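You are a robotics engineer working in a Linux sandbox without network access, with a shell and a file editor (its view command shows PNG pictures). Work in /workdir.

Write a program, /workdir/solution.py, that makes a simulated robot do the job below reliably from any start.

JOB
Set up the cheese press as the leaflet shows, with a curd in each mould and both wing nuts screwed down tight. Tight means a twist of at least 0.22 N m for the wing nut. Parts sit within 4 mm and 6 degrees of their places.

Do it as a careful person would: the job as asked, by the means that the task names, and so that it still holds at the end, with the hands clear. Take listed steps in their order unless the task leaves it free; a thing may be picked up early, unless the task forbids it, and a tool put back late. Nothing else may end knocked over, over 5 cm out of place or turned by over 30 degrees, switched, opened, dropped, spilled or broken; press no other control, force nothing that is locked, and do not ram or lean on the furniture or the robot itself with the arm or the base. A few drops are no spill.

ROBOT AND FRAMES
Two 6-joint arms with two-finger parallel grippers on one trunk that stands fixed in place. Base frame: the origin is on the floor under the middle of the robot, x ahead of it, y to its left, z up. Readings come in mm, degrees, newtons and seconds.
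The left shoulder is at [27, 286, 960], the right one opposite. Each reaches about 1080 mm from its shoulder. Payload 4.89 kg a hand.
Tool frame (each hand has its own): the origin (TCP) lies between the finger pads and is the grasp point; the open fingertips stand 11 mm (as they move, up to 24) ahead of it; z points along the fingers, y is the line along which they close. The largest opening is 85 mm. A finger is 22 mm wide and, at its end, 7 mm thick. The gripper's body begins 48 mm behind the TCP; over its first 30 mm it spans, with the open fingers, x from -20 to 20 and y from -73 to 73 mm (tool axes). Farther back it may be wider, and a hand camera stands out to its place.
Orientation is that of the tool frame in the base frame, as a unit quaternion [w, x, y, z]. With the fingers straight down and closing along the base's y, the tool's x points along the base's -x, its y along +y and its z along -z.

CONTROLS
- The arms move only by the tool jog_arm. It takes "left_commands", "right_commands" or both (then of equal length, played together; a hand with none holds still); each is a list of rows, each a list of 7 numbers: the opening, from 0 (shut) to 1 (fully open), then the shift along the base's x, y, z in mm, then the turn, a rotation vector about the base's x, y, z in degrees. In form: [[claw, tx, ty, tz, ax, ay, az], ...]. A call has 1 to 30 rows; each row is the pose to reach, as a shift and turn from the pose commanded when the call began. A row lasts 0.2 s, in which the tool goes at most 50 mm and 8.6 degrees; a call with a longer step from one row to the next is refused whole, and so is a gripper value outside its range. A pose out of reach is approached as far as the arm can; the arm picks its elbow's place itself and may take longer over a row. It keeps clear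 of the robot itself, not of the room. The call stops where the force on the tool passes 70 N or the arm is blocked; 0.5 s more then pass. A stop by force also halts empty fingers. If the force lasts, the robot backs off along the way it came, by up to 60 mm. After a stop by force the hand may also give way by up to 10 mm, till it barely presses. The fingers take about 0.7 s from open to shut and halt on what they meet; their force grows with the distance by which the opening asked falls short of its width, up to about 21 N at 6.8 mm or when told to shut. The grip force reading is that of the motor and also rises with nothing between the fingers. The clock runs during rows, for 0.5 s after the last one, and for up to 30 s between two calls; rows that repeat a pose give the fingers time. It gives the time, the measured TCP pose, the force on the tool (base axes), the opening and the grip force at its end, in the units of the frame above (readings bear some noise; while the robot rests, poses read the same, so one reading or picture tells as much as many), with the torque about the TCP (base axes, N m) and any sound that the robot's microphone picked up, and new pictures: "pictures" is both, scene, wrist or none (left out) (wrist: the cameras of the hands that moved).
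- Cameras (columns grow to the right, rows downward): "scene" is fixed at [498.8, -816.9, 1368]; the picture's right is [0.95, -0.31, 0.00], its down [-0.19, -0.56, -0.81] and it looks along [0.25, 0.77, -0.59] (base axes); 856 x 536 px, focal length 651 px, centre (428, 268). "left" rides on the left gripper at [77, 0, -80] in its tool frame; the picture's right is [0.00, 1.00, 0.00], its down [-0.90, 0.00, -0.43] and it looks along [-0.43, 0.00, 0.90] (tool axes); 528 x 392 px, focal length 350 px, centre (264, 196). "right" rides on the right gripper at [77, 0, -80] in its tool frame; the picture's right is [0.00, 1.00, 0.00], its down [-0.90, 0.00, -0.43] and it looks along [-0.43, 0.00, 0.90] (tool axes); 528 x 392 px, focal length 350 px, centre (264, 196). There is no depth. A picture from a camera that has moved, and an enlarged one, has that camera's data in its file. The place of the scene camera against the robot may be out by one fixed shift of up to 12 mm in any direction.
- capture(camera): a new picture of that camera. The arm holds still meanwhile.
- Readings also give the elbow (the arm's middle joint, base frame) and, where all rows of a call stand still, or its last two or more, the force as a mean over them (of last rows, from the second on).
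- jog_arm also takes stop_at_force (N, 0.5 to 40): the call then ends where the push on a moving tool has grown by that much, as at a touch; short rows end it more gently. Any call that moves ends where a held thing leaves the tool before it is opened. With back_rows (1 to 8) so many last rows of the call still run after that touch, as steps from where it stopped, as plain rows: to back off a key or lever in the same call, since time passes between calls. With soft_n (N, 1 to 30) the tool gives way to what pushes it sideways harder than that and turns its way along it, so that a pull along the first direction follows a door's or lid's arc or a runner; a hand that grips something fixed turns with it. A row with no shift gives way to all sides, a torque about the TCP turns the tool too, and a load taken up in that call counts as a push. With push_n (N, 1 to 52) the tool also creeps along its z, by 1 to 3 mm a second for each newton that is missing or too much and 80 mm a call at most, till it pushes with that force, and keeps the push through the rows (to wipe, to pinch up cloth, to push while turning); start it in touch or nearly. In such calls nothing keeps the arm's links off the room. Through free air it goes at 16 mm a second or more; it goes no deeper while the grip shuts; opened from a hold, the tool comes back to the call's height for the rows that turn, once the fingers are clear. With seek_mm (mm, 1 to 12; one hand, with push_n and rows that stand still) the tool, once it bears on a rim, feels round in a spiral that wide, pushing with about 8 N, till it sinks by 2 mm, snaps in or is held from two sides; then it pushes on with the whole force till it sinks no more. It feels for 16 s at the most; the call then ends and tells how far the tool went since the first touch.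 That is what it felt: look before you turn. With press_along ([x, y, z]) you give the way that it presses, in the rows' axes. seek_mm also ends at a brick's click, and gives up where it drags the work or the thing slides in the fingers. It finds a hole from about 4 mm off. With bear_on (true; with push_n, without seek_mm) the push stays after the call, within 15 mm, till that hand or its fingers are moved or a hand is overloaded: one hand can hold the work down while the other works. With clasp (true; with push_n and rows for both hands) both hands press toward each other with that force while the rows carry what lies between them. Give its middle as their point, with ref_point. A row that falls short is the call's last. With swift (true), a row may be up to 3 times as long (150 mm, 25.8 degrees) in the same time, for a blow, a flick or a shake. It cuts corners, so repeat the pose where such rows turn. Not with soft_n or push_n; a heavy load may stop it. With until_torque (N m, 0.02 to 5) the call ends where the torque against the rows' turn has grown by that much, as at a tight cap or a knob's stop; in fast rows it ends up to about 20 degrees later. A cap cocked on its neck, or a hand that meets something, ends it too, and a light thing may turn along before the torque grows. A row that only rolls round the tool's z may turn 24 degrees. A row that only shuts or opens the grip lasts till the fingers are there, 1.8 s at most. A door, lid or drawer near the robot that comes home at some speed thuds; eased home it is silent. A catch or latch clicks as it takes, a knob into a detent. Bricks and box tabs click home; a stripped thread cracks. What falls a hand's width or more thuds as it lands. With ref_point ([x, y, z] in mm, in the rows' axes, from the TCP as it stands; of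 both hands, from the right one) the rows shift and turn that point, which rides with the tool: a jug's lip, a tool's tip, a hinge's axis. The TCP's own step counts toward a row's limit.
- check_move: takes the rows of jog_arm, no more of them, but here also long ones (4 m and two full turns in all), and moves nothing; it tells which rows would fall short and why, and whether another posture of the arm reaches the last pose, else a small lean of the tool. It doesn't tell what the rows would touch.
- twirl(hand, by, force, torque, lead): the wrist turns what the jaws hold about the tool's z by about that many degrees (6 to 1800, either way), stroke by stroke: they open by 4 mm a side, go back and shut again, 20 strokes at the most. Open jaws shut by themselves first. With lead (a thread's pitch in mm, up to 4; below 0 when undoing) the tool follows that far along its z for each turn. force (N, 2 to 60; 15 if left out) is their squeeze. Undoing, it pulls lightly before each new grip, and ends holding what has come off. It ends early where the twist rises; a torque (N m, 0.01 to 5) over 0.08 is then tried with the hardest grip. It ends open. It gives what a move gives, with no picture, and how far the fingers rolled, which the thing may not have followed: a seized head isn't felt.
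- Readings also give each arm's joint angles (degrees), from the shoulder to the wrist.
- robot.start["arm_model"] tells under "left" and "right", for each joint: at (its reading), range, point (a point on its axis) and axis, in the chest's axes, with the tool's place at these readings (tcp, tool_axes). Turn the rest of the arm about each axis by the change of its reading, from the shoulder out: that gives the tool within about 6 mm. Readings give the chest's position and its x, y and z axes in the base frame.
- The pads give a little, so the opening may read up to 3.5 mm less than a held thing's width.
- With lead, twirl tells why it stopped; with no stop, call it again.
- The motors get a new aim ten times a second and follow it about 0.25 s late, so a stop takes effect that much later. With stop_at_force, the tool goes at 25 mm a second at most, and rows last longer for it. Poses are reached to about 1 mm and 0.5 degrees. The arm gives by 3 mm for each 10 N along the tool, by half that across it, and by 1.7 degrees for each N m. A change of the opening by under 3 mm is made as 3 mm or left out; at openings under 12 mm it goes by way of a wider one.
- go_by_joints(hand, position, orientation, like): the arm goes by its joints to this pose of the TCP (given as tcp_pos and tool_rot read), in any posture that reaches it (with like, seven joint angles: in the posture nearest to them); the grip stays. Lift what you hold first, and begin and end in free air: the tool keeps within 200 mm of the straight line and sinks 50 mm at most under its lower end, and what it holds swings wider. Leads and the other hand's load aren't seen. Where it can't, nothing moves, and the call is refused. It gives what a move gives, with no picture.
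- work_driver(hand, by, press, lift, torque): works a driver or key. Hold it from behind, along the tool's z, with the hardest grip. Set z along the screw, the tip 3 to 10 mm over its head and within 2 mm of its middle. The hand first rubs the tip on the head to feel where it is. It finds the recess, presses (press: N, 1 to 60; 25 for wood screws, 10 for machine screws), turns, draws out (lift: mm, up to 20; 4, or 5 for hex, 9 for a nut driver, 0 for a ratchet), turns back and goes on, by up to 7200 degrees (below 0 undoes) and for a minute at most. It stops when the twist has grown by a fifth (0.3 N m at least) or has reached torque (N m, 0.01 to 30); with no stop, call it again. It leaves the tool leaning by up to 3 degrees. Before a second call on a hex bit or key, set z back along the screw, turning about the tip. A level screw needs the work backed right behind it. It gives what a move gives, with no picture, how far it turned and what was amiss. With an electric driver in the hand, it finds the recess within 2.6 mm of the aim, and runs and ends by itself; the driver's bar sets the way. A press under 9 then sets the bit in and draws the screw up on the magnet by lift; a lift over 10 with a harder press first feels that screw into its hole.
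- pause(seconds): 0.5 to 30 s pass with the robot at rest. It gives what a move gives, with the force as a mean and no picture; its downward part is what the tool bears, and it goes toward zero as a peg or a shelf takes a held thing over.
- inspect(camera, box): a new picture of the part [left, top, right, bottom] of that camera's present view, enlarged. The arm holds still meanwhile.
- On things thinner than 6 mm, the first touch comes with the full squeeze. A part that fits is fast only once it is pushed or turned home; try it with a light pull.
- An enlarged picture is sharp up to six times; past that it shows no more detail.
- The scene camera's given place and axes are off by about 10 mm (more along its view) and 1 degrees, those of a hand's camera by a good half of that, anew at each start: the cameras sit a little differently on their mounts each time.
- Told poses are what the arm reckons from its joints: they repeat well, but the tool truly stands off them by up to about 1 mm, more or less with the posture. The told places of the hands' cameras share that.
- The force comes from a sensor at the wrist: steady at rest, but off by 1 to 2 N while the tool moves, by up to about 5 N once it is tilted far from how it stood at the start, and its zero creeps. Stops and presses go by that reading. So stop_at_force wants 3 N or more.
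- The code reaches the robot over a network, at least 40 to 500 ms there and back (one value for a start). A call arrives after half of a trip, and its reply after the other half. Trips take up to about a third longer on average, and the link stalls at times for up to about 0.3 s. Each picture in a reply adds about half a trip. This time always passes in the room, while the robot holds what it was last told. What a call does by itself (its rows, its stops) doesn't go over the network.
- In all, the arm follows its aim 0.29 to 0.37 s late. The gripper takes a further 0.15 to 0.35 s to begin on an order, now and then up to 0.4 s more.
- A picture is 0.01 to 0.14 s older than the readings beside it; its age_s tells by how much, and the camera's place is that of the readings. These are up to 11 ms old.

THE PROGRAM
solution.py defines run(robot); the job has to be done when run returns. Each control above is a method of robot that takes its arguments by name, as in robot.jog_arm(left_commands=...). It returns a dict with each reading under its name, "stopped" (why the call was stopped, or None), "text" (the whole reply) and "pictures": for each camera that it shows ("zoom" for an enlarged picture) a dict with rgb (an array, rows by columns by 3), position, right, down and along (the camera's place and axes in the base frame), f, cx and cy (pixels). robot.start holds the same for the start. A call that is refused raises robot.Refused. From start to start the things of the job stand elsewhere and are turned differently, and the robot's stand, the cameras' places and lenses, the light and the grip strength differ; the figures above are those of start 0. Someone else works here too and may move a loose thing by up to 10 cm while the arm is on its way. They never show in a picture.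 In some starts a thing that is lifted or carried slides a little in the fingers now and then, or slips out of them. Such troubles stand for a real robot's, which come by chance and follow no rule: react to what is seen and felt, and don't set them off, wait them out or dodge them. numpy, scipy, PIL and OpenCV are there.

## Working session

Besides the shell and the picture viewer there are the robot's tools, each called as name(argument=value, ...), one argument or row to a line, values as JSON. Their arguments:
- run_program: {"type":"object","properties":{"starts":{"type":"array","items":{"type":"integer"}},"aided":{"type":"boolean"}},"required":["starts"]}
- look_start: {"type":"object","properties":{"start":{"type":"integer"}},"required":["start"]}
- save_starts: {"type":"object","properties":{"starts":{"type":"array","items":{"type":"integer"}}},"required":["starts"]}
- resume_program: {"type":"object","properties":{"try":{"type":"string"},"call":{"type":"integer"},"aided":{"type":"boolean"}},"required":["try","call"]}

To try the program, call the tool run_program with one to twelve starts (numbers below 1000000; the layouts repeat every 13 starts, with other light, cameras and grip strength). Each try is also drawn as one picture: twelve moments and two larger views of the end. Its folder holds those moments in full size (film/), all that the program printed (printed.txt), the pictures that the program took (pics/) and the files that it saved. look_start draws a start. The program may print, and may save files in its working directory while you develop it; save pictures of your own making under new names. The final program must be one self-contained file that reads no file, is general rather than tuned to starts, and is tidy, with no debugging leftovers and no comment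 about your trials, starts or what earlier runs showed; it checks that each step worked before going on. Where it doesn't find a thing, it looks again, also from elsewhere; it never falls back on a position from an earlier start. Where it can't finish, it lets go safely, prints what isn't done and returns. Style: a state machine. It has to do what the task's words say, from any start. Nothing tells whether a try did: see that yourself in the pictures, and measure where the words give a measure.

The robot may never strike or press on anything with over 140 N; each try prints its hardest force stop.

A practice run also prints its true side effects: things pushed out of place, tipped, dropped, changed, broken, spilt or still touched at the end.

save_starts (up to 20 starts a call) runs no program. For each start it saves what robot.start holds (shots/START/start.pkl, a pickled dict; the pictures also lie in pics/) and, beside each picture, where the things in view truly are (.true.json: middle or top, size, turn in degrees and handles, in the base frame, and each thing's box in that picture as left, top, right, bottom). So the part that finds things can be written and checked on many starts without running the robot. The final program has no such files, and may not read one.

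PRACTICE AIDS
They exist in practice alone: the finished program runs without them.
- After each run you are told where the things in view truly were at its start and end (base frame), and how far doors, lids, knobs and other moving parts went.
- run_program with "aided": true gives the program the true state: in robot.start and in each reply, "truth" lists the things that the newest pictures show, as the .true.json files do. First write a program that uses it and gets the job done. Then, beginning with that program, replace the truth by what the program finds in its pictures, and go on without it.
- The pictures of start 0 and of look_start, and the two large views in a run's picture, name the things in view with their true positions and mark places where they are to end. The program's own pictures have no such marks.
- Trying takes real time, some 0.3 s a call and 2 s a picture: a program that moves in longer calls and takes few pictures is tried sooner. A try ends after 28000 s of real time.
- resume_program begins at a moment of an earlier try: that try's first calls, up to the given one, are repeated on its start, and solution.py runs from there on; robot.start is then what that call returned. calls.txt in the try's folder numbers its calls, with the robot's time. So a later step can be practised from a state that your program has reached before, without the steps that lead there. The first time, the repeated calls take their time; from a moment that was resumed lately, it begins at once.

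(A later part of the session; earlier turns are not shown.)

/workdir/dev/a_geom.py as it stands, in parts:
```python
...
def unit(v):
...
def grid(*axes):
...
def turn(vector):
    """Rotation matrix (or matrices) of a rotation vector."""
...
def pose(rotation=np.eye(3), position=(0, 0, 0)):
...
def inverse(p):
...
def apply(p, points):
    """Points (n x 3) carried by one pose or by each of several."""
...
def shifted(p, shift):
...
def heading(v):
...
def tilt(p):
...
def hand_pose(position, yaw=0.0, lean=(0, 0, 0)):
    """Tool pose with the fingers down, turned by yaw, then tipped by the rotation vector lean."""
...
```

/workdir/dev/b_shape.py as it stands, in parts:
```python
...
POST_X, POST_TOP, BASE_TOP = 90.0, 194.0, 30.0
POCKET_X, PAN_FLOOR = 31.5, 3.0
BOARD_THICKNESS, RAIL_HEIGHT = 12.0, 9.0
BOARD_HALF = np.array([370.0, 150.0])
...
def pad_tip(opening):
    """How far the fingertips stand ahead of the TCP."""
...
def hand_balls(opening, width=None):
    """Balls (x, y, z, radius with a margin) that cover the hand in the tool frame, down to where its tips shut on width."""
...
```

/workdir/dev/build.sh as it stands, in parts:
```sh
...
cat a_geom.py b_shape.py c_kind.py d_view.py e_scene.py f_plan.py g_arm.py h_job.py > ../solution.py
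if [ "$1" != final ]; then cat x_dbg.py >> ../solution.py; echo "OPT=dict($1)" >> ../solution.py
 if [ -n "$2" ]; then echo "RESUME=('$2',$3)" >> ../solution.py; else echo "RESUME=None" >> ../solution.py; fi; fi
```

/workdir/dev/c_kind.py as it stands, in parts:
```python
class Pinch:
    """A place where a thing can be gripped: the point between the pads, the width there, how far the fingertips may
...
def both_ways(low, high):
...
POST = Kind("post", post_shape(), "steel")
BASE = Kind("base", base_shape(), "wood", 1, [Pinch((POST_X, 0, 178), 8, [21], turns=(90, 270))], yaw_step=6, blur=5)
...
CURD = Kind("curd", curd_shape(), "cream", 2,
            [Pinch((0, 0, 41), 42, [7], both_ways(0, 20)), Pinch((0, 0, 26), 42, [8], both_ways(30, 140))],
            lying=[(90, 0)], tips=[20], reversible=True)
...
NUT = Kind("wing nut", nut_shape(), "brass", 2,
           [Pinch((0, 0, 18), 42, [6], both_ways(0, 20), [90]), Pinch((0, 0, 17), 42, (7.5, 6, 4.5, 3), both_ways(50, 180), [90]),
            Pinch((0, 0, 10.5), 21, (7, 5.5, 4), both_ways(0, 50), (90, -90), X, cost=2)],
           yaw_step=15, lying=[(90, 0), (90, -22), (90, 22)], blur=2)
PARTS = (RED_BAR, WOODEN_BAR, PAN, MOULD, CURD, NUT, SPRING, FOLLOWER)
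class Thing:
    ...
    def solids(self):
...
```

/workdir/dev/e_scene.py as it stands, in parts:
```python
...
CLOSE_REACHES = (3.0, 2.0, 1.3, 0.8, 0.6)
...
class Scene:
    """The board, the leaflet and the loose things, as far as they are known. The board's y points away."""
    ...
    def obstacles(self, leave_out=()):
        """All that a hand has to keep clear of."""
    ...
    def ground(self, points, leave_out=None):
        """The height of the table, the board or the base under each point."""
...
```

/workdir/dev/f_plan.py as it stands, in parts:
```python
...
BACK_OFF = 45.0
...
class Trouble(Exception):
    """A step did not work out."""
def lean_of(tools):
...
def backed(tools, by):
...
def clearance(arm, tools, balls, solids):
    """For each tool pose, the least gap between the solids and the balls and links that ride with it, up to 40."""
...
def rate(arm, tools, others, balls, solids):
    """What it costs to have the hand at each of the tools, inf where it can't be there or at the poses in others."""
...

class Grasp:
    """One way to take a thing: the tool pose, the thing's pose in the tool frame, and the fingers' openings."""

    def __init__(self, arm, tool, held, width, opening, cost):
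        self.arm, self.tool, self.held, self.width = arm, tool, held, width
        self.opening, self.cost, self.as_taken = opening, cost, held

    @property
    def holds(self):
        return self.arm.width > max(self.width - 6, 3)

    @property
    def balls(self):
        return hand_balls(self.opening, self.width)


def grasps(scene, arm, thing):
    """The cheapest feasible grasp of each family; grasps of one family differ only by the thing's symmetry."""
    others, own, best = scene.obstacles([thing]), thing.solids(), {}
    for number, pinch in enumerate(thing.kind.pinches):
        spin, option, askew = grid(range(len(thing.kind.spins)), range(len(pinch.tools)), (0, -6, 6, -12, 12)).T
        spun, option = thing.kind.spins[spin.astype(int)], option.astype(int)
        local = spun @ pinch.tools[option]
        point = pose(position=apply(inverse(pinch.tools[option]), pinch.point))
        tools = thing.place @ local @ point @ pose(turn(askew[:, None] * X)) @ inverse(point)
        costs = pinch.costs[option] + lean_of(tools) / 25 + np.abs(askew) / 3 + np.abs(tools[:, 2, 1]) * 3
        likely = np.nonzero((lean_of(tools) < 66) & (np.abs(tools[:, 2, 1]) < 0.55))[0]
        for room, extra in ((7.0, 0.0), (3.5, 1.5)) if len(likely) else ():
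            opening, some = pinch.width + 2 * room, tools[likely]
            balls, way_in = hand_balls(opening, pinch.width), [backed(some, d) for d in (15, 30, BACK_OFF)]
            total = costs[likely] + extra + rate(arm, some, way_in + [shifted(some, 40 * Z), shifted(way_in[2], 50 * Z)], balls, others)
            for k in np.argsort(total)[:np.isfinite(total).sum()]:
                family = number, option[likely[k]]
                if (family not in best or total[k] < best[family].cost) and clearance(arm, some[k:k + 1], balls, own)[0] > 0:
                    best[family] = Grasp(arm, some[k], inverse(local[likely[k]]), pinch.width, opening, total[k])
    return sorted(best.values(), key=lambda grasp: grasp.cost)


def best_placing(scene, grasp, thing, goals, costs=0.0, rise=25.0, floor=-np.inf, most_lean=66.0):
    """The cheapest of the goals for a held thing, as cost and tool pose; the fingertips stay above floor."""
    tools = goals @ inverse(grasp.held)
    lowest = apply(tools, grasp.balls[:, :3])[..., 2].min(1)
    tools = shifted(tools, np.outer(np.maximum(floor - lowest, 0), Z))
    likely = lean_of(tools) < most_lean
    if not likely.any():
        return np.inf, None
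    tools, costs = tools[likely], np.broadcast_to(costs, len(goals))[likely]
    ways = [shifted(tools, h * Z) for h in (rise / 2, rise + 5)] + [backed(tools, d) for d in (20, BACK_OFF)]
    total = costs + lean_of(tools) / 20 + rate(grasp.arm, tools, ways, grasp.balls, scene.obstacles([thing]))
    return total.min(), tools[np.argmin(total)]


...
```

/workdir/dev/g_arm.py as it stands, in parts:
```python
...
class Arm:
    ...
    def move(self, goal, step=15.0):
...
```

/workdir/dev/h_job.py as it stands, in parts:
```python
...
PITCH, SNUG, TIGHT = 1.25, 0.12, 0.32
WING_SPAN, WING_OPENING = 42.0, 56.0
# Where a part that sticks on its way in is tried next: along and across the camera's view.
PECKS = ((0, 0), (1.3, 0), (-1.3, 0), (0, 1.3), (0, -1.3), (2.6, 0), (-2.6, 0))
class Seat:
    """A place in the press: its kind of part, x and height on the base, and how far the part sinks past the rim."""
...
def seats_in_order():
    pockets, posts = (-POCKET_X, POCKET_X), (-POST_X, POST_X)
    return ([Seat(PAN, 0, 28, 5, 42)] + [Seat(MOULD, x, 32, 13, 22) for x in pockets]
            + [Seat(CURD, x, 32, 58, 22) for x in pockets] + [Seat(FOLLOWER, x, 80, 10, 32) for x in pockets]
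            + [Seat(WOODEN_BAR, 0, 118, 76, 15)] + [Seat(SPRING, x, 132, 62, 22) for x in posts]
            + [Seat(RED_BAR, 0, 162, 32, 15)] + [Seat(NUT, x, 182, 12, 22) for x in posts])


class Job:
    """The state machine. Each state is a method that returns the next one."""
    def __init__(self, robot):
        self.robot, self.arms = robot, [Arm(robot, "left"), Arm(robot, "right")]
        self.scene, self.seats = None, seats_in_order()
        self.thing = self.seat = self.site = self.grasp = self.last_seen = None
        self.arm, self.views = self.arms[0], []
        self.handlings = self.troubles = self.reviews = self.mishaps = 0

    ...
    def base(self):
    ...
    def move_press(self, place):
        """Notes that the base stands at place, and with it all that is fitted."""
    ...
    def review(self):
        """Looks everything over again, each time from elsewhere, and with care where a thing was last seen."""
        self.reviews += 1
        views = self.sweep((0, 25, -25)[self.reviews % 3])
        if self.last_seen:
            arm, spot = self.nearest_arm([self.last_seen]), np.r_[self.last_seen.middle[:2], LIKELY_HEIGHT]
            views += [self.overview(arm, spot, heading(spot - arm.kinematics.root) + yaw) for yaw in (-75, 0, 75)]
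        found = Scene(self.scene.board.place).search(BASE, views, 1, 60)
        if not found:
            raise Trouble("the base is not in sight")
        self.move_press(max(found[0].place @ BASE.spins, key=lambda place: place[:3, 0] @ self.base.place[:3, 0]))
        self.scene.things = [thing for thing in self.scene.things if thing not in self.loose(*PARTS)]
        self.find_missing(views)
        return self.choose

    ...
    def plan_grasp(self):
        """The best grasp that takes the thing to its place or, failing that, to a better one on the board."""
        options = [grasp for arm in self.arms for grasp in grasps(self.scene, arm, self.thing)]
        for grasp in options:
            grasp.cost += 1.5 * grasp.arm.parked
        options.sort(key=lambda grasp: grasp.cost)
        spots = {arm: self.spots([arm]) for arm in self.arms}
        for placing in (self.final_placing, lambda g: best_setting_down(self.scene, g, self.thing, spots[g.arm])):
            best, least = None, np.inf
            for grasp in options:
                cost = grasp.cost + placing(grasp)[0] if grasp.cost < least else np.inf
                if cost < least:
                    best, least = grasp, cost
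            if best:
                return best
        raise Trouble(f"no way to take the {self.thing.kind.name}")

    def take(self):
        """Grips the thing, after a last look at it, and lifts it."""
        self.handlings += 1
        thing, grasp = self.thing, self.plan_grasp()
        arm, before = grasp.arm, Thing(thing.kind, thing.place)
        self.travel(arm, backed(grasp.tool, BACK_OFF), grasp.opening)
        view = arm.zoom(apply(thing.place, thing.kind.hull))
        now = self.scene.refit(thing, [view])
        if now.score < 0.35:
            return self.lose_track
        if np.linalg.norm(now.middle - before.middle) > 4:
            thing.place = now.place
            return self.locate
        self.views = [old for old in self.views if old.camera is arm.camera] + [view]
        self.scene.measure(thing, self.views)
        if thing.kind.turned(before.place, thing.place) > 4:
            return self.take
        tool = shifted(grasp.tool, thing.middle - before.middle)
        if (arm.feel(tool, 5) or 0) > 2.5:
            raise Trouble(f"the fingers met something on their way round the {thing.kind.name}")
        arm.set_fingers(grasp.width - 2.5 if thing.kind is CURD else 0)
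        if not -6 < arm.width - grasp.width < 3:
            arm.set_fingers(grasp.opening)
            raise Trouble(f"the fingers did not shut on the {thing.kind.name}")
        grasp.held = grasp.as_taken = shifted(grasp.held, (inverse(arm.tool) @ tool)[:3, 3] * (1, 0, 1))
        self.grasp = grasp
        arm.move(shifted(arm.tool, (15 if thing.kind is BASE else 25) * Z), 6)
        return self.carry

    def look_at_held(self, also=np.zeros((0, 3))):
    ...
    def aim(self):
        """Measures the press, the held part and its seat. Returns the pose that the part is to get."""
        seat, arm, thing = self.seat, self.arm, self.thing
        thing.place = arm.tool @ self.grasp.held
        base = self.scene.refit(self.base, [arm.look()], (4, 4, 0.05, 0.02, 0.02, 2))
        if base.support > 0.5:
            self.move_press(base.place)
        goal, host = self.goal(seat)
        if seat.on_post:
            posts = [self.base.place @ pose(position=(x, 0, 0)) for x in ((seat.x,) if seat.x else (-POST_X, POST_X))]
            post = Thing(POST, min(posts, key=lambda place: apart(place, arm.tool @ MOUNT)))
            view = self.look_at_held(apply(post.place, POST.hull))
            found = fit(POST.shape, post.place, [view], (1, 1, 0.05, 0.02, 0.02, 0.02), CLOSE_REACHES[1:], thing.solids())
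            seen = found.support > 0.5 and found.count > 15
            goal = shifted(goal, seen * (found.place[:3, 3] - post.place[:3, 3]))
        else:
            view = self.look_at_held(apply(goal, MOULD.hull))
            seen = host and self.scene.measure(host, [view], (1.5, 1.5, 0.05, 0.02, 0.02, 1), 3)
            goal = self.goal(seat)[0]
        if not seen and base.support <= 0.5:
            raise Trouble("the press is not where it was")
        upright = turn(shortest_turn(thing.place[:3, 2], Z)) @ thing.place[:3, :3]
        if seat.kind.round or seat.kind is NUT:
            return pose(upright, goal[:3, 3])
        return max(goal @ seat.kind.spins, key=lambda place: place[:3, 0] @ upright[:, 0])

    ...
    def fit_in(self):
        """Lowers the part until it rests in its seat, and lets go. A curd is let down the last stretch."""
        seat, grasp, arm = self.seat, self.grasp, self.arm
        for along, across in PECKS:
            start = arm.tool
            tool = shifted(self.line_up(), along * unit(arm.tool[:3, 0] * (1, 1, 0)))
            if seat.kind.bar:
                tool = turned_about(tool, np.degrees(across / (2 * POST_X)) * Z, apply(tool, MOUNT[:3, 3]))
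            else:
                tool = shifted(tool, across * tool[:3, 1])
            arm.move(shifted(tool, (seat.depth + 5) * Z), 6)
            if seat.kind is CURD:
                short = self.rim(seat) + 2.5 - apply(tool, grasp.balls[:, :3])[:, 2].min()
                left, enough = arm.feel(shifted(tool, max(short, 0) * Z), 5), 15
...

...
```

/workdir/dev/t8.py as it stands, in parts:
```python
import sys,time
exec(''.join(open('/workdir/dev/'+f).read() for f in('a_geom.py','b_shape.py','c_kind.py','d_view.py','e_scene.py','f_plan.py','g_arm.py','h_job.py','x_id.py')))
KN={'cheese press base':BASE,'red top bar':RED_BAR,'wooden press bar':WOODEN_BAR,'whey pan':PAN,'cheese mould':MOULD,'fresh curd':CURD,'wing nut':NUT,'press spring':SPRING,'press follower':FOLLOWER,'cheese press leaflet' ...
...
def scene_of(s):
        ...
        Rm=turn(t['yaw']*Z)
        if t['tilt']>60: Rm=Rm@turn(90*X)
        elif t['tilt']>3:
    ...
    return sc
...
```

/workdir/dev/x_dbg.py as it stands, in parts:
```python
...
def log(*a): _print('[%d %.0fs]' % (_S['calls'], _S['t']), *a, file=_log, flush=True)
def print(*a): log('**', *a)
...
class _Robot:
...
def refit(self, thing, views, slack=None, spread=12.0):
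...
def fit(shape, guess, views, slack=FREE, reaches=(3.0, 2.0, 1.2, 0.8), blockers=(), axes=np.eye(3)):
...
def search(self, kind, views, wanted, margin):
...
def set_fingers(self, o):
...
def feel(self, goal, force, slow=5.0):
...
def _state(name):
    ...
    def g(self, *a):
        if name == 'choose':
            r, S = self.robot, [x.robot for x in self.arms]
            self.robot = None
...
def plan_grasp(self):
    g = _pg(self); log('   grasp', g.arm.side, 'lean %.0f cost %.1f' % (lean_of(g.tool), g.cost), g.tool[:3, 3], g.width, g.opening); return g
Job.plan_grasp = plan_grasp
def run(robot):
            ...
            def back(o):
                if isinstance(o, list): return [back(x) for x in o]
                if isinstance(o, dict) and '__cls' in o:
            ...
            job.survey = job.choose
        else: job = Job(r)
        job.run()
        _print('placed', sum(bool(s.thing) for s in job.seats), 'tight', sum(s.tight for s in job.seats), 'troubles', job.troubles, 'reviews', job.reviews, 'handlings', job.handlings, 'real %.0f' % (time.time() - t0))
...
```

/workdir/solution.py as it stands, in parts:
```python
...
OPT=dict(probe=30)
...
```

View /tmp/m.png

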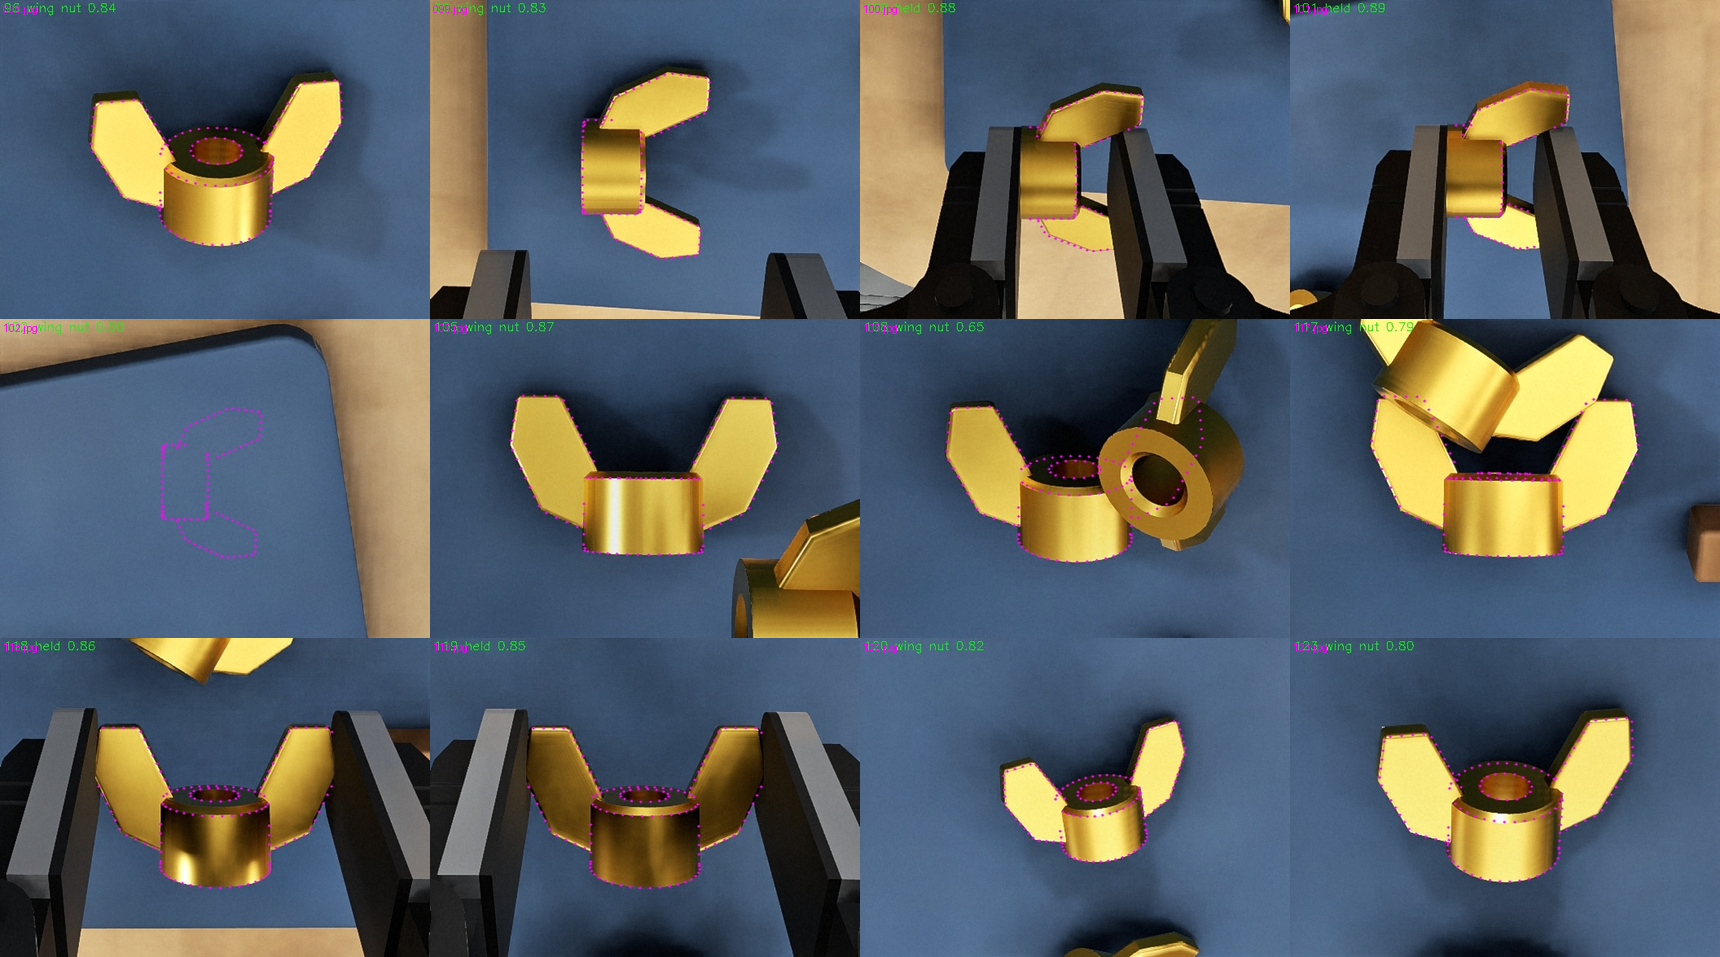

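```bash
cd /workdir/dev; python - <<'E'
def sub(f,a,b):
    s=open(f).read(); assert s.count(a)==1,(f,a,s.count(a)); open(f,'w').write(s.replace(a,b))
s=open('f_plan.py').read()
a=s.index('class Grasp:'); b=s.index('def best_placing(')
s=s[:a]+'''class Grasp:
    """One way to take a thing: the tool pose, the thing's pose in the tool frame, and the fingers' openings."""

    def __init__(self, arm, tool, held, width, opening, cost, family):
        self.arm, self.tool, self.held, self.as_taken = arm, tool, held, held
        self.width, self.opening, self.cost, self.family = width, opening, cost, family
        self.at_ground = family[0] == "wing tips"

    @property
    def holds(self):
        return self.arm.width > max(self.width - 6, 3)

    @property
    def balls(self):
        return hand_balls(self.opening, self.width)


def pinch_options(thing, pinch):
    """Tool poses for a pinch, also a little askew, with the held poses, costs and family of each, and the width."""
    spin, option, askew = grid(range(len(thing.kind.spins)), range(len(pinch.tools)), (0, -6, 6, -12, 12)).T
    option = option.astype(int)
    local = thing.kind.spins[spin.astype(int)] @ pinch.tools[option]
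    point = pose(position=apply(inverse(pinch.tools[option]), pinch.point))
    tools = thing.place @ local @ point @ pose(turn(askew[:, None] * X)) @ inverse(point)
    costs = pinch.costs[option] + np.abs(askew) / 3 + np.abs(tools[:, 2, 1]) * 3
    return tools, inverse(local), costs, option, pinch.width


def wing_tip_options(scene, nut):
    """The same for a fallen nut, whose wing tip is on the ground: the jaws shut level, with their tips just over it."""
    upper_face = 1.6 * np.sign(nut.place[2, 1])
    tips = apply(nut.place, [(x, upper_face, z) for x in (-WING_SPAN / 2, WING_SPAN / 2) for z in (16.5, 20)])
    width = np.linalg.norm((tips[2] - tips[0])[:2]) + 0.5
    side, lean, aside = grid((-90, 90), np.arange(-30, 31, 10), np.arange(-9, 10, 1.5)).T
    tools = hand_pose(apply(nut.place, (0, 0, 18)), heading(nut.place[:3, 0]) + side)
    tools = tools @ pose(turn(lean[:, None] * Y)) @ pose(position=aside[:, None] * X - pad_tip(width) * Z)
    balls = hand_balls(width)
    lowest = np.min(apply(tools, balls[:, :3])[..., 2] - balls[:, 3], axis=1)
    tools = shifted(tools, (scene.ground(tips).max() + 0.2 - lowest)[:, None] * Z)
    on_pad = apply(inverse(tools), tips)
    margin = np.minimum(pad_tip(width) - on_pad[..., 2], 10.5 - np.abs(on_pad[..., 0])).min(1)
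    costs = np.where(margin > 0.8, 3 * np.maximum(2.5 - margin, 0) + np.abs(aside) / 10, np.inf)
    return tools, inverse(tools) @ nut.place, costs, lean + 4 * side, width


def grasps(scene, arm, thing):
    """The cheapest feasible grasp of each family; grasps of one family hold the thing alike."""
    batches = {number: pinch_options(thing, pinch) for number, pinch in enumerate(thing.kind.pinches)}
    if thing.kind is NUT and tilt(thing.place) > 45:
        batches["wing tips"] = wing_tip_options(scene, thing)
    others, own, best = scene.obstacles([thing]), thing.solids(), {}
    for name, (tools, helds, costs, families, width) in batches.items():
        likely = (lean_of(tools) < 66) & (np.abs(tools[:, 2, 1]) < 0.55) & np.isfinite(costs)
        tools, helds, costs, families = tools[likely], helds[likely], costs[likely], families[likely]
        for room, extra in ((7.0, 0.0), (3.5, 1.5)) if likely.any() else ():
            opening = width + 2 * room
            balls, way_in = hand_balls(opening, width), [backed(tools, d) for d in (15, 30, BACK_OFF)]
            ways = way_in + [shifted(tools, 40 * Z), shifted(way_in[2], 50 * Z)]
            total = costs + extra + lean_of(tools) / 25 + rate(arm, tools, ways, balls, others)
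            for k in np.argsort(total)[:np.isfinite(total).sum()]:
                family = name, families[k]
                if family not in best or total[k] < best[family].cost:
                    if clearance(arm, tools[k:k + 1], balls, own)[0] > 0:
                        best[family] = Grasp(arm, tools[k], helds[k], width, opening, total[k], family)
    return list(best.values())


'''+s[b:]
open('f_plan.py','w').write(s)
sub('b_shape.py',"POCKET_X, PAN_FLOOR = 31.5, 3.0\n","POCKET_X, PAN_FLOOR, WING_SPAN = 31.5, 3.0, 42.0\n")
sub('c_kind.py',"""           [Pinch((0, 0, 18), 42, [6], both_ways(0, 20), [90]), Pinch((0, 0, 17), 42, (7.5, 6, 4.5, 3), both_ways(50, 180), [90]),
            Pinch((0, 0, 10.5), 21, (7, 5.5, 4), both_ways(0, 50), (90, -90), X, cost=2)],
           yaw_step=15, lying=[(90, 0), (90, -22), (90, 22)], blur=2)""","""           [Pinch((0, 0, 18), WING_SPAN, [6], both_ways(0, 20), [90]),
            Pinch((11, 0, 12), 24, (7, 5.5, 4), both_ways(0, 50), (90, -90), X, cost=2)],
           yaw_step=15, lying=[(90, 0), (90, -22), (90, 22), (120, 0)], blur=2)""")
sub('h_job.py',"WING_SPAN, WING_OPENING = 42.0, 56.0\n","WING_OPENING = WING_SPAN + 14\n")
sub('h_job.py',"Seat(NUT, x, 182, 12, 22)","Seat(NUT, x, 182, 12, 101)")
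sub('h_job.py',"""            grasp.cost += 1.5 * grasp.arm.parked
""","""            grasp.cost += 1.5 * grasp.arm.parked + 1.5 * self.failed.count((self.thing.kind, grasp.family))
""")
sub('h_job.py',"self.arm, self.views = self.arms[0], []","self.arm, self.views, self.failed = self.arms[0], [], []")
sub('h_job.py',"""        tool = shifted(grasp.tool, thing.middle - before.middle)
        if (arm.feel(tool, 5) or 0) > 2.5:
            raise Trouble(f"the fingers met something on their way round the {thing.kind.name}")
        arm.set_fingers(grasp.width - 2.5 if thing.kind is CURD else 0)
        if not -6 < arm.width - grasp.width < 3:
            arm.set_fingers(grasp.opening)
            raise Trouble(f"the fingers did not shut on the {thing.kind.name}")
        grasp.held = grasp.as_taken = shifted(grasp.held, (inverse(arm.tool) @ tool)[:3, 3] * (1, 0, 1))
        self.grasp = grasp
        arm.move(shifted(arm.tool, (15 if thing.kind is BASE else 25) * Z), 6)
        return self.carry
""","""        tool = shifted(grasp.tool, (thing.middle - before.middle) * (1, 1, not grasp.at_ground))
        if not self.grip(grasp, tool):
            print(f"The fingers did not get the {thing.kind.name}.")
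            self.failed.append((thing.kind, grasp.family))
            arm.set_fingers(grasp.opening)
            arm.move(backed(arm.tool, BACK_OFF))
            self.mishaps += 1
            return self.locate if self.mishaps < 2 else self.lose_track
        self.grasp = grasp
        arm.move(shifted(arm.tool, (15 if thing.kind is BASE else 25) * Z), 6)
        return self.carry

    def grip(self, grasp, tool):
        \"\"\"Brings the fingers round the thing, feeling for the ground if need be, and shuts them. Returns success.\"\"\"
        arm = grasp.arm
        if (arm.feel(tool, 5) or 0) > 2.5:
            return False
        if grasp.at_ground:
            advance = (pad_tip(grasp.width) - pad_tip(arm.width)) * -tool[2, 2]
            arm.feel(shifted(tool, -(advance + 4) * Z), 3, 12)
            tool = shifted(tool, np.clip(arm.tool[2, 3] + advance + 0.9 - tool[2, 3], -1.5, 1.5) * Z)
            arm.move(shifted(tool, -0.4 * Z), 2)
        arm.set_fingers(grasp.width - 2.5 if self.thing.kind is CURD else 0)
        grasp.held = grasp.as_taken = shifted(grasp.held, (inverse(arm.tool) @ tool)[:3, 3] * (1, 0, 1))
        return -4.5 < arm.width - grasp.width < 3
""")
sub('h_job.py',"""        found = Scene(self.scene.board.place).search(BASE, views, 1, 60)
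        if not found:
            raise Trouble("the base is not in sight")
        self.move_press(max(found[0].place @ BASE.spins, key=lambda place: place[:3, 0] @ self.base.place[:3, 0]))
""","""        places = [self.base.place] + [thing.place for thing in Scene(self.scene.board.place).search(BASE, views, 1, 60)]
        fits = []
        for place in places:
            self.move_press(max(place @ BASE.spins, key=lambda spun: spun[:3, 0] @ places[0][:3, 0]))
            fits.append(self.scene.refit(self.base, views, (6, 6, 0.3, 0.02, 0.02, 4)))
        self.move_press(max(fits, key=lambda base: base.support).place)
""")
sub('h_job.py',"""            found = fit(POST.shape, post.place, [view], (1, 1, 0.05, 0.02, 0.02, 0.02), CLOSE_REACHES[1:], thing.solids())
""","""            found = fit(POST.shape, post.place, [view], (1, 1, 0.4, 0.02, 0.02, 0.02), CLOSE_REACHES, self.scene.solids([self.base]))
""")
sub('h_job.py',"goal = shifted(goal, seen * (found.place[:3, 3] - post.place[:3, 3]))","goal = shifted(goal, (found.place[:3, 3] - post.place[:3, 3]) * (seen, seen, 0))")
sub('h_job.py',"along * unit(arm.tool[:3, 0] * (1, 1, 0)))","along * unit(np.cross(arm.tool[:3, 1], Z)))")
# debug: dev limits and nut-only mode
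s=open('x_dbg.py').read()
s=s.replace("""        else: job = Job(r)
""","""            job.failed = getattr(job, 'failed', [])
            for new, old in zip(seats_in_order(), job.seats if len(job.seats) == 13 else []): old.most_lean = new.most_lean
            if len(job.seats) == 2:
                for old in job.seats: old.most_lean = seats_in_order()[-1].most_lean
        else:
            job = Job(r)
            if OPT.get('only'): job.seats = job.seats[-2:]
""")
s=s.replace("""        if name == 'choose':
""","""        if self.troubles + self.reviews + len(self.failed) > OPT.get('bad', 5) and name != 'finish': log('GIVE UP'); return self.finish
        if name == 'run_down' and OPT.get('noscrew'): return self.finish
        if name == 'choose':
""")
s=s.replace("if isinstance(o, list): return [back(x) for x in o]","if isinstance(o, (list, tuple)): return type(o)(back(x) for x in o)")
s=s.replace("g.tool[:3, 3], g.width, g.opening)","g.tool[:3, 3], '%.1f %.1f' % (g.width, g.opening), g.family[0])")
open('x_dbg.py','w').write(s)
sub('t8.py',"if t['tilt']>60: Rm=Rm@turn(90*X)","if t['tilt']>60: Rm=Rm@turn(90*X)@turn((21 if k is NUT else 0)*Z)")
E
export OMP_NUM_THREADS=1 OPENBLAS_NUM_THREADS=1; (python t8.py 0 1 2 3 4 5 6 > /tmp/a.txt & python t8.py 7 8 9 10 11 12 > /tmp/b.txt; wait); cat /tmp/a.txt /tmp/b.txt | sed -E 's/^([0-9]+) .*red [^ ]* [^ ]* [^ ]* /\1 /'; ./build.sh "probe=30" 012_start0 244
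```

```text
0 wing(r 0>90 c3/4) wing(r 0>90 c3/4) 9s
1 wing~24(r 0>66 c3/7) wing(r 0>0 c0/0) wing(r 0>90 c4/4) 12s
2 wing(l 10>80 c7/4) wing(r 0>90 c3/4) 11s
3 wing(l 0>90 c3/4) wing(r 0>90 c3/4) 10s
4 wing~24(r 0>66 c3/9) wing(r 0>0 c0/0) wing(r 0>90 c3/4) 13s
5 wing(r 0>90 c3/4) !!no way to take the wing nut[ 955. -184.  740.] 14s
6 wing(r 0>90 c3/4) wing~90(r 21>0 c4/14) wing(r 30>60 c2/3) 14s
7 wing(r 0>90 c3/4) wing(r 0>90 c4/4) 13s
8 wing(l 10>80 c7/4) wing(r 0>90 c3/4) 13s
9 wing(r 0>90 c3/4) wing(r 0>90 c3/4) 15s
10 wing(r 0>90 c3/4) wing(r 0>90 c3/4) 8s
11 !!no way to take the wing nut[ 958. -293.  739.] 11s
12 wing(r 0>90 c3/4) wing(r 0>90 c3/4) 13s
```

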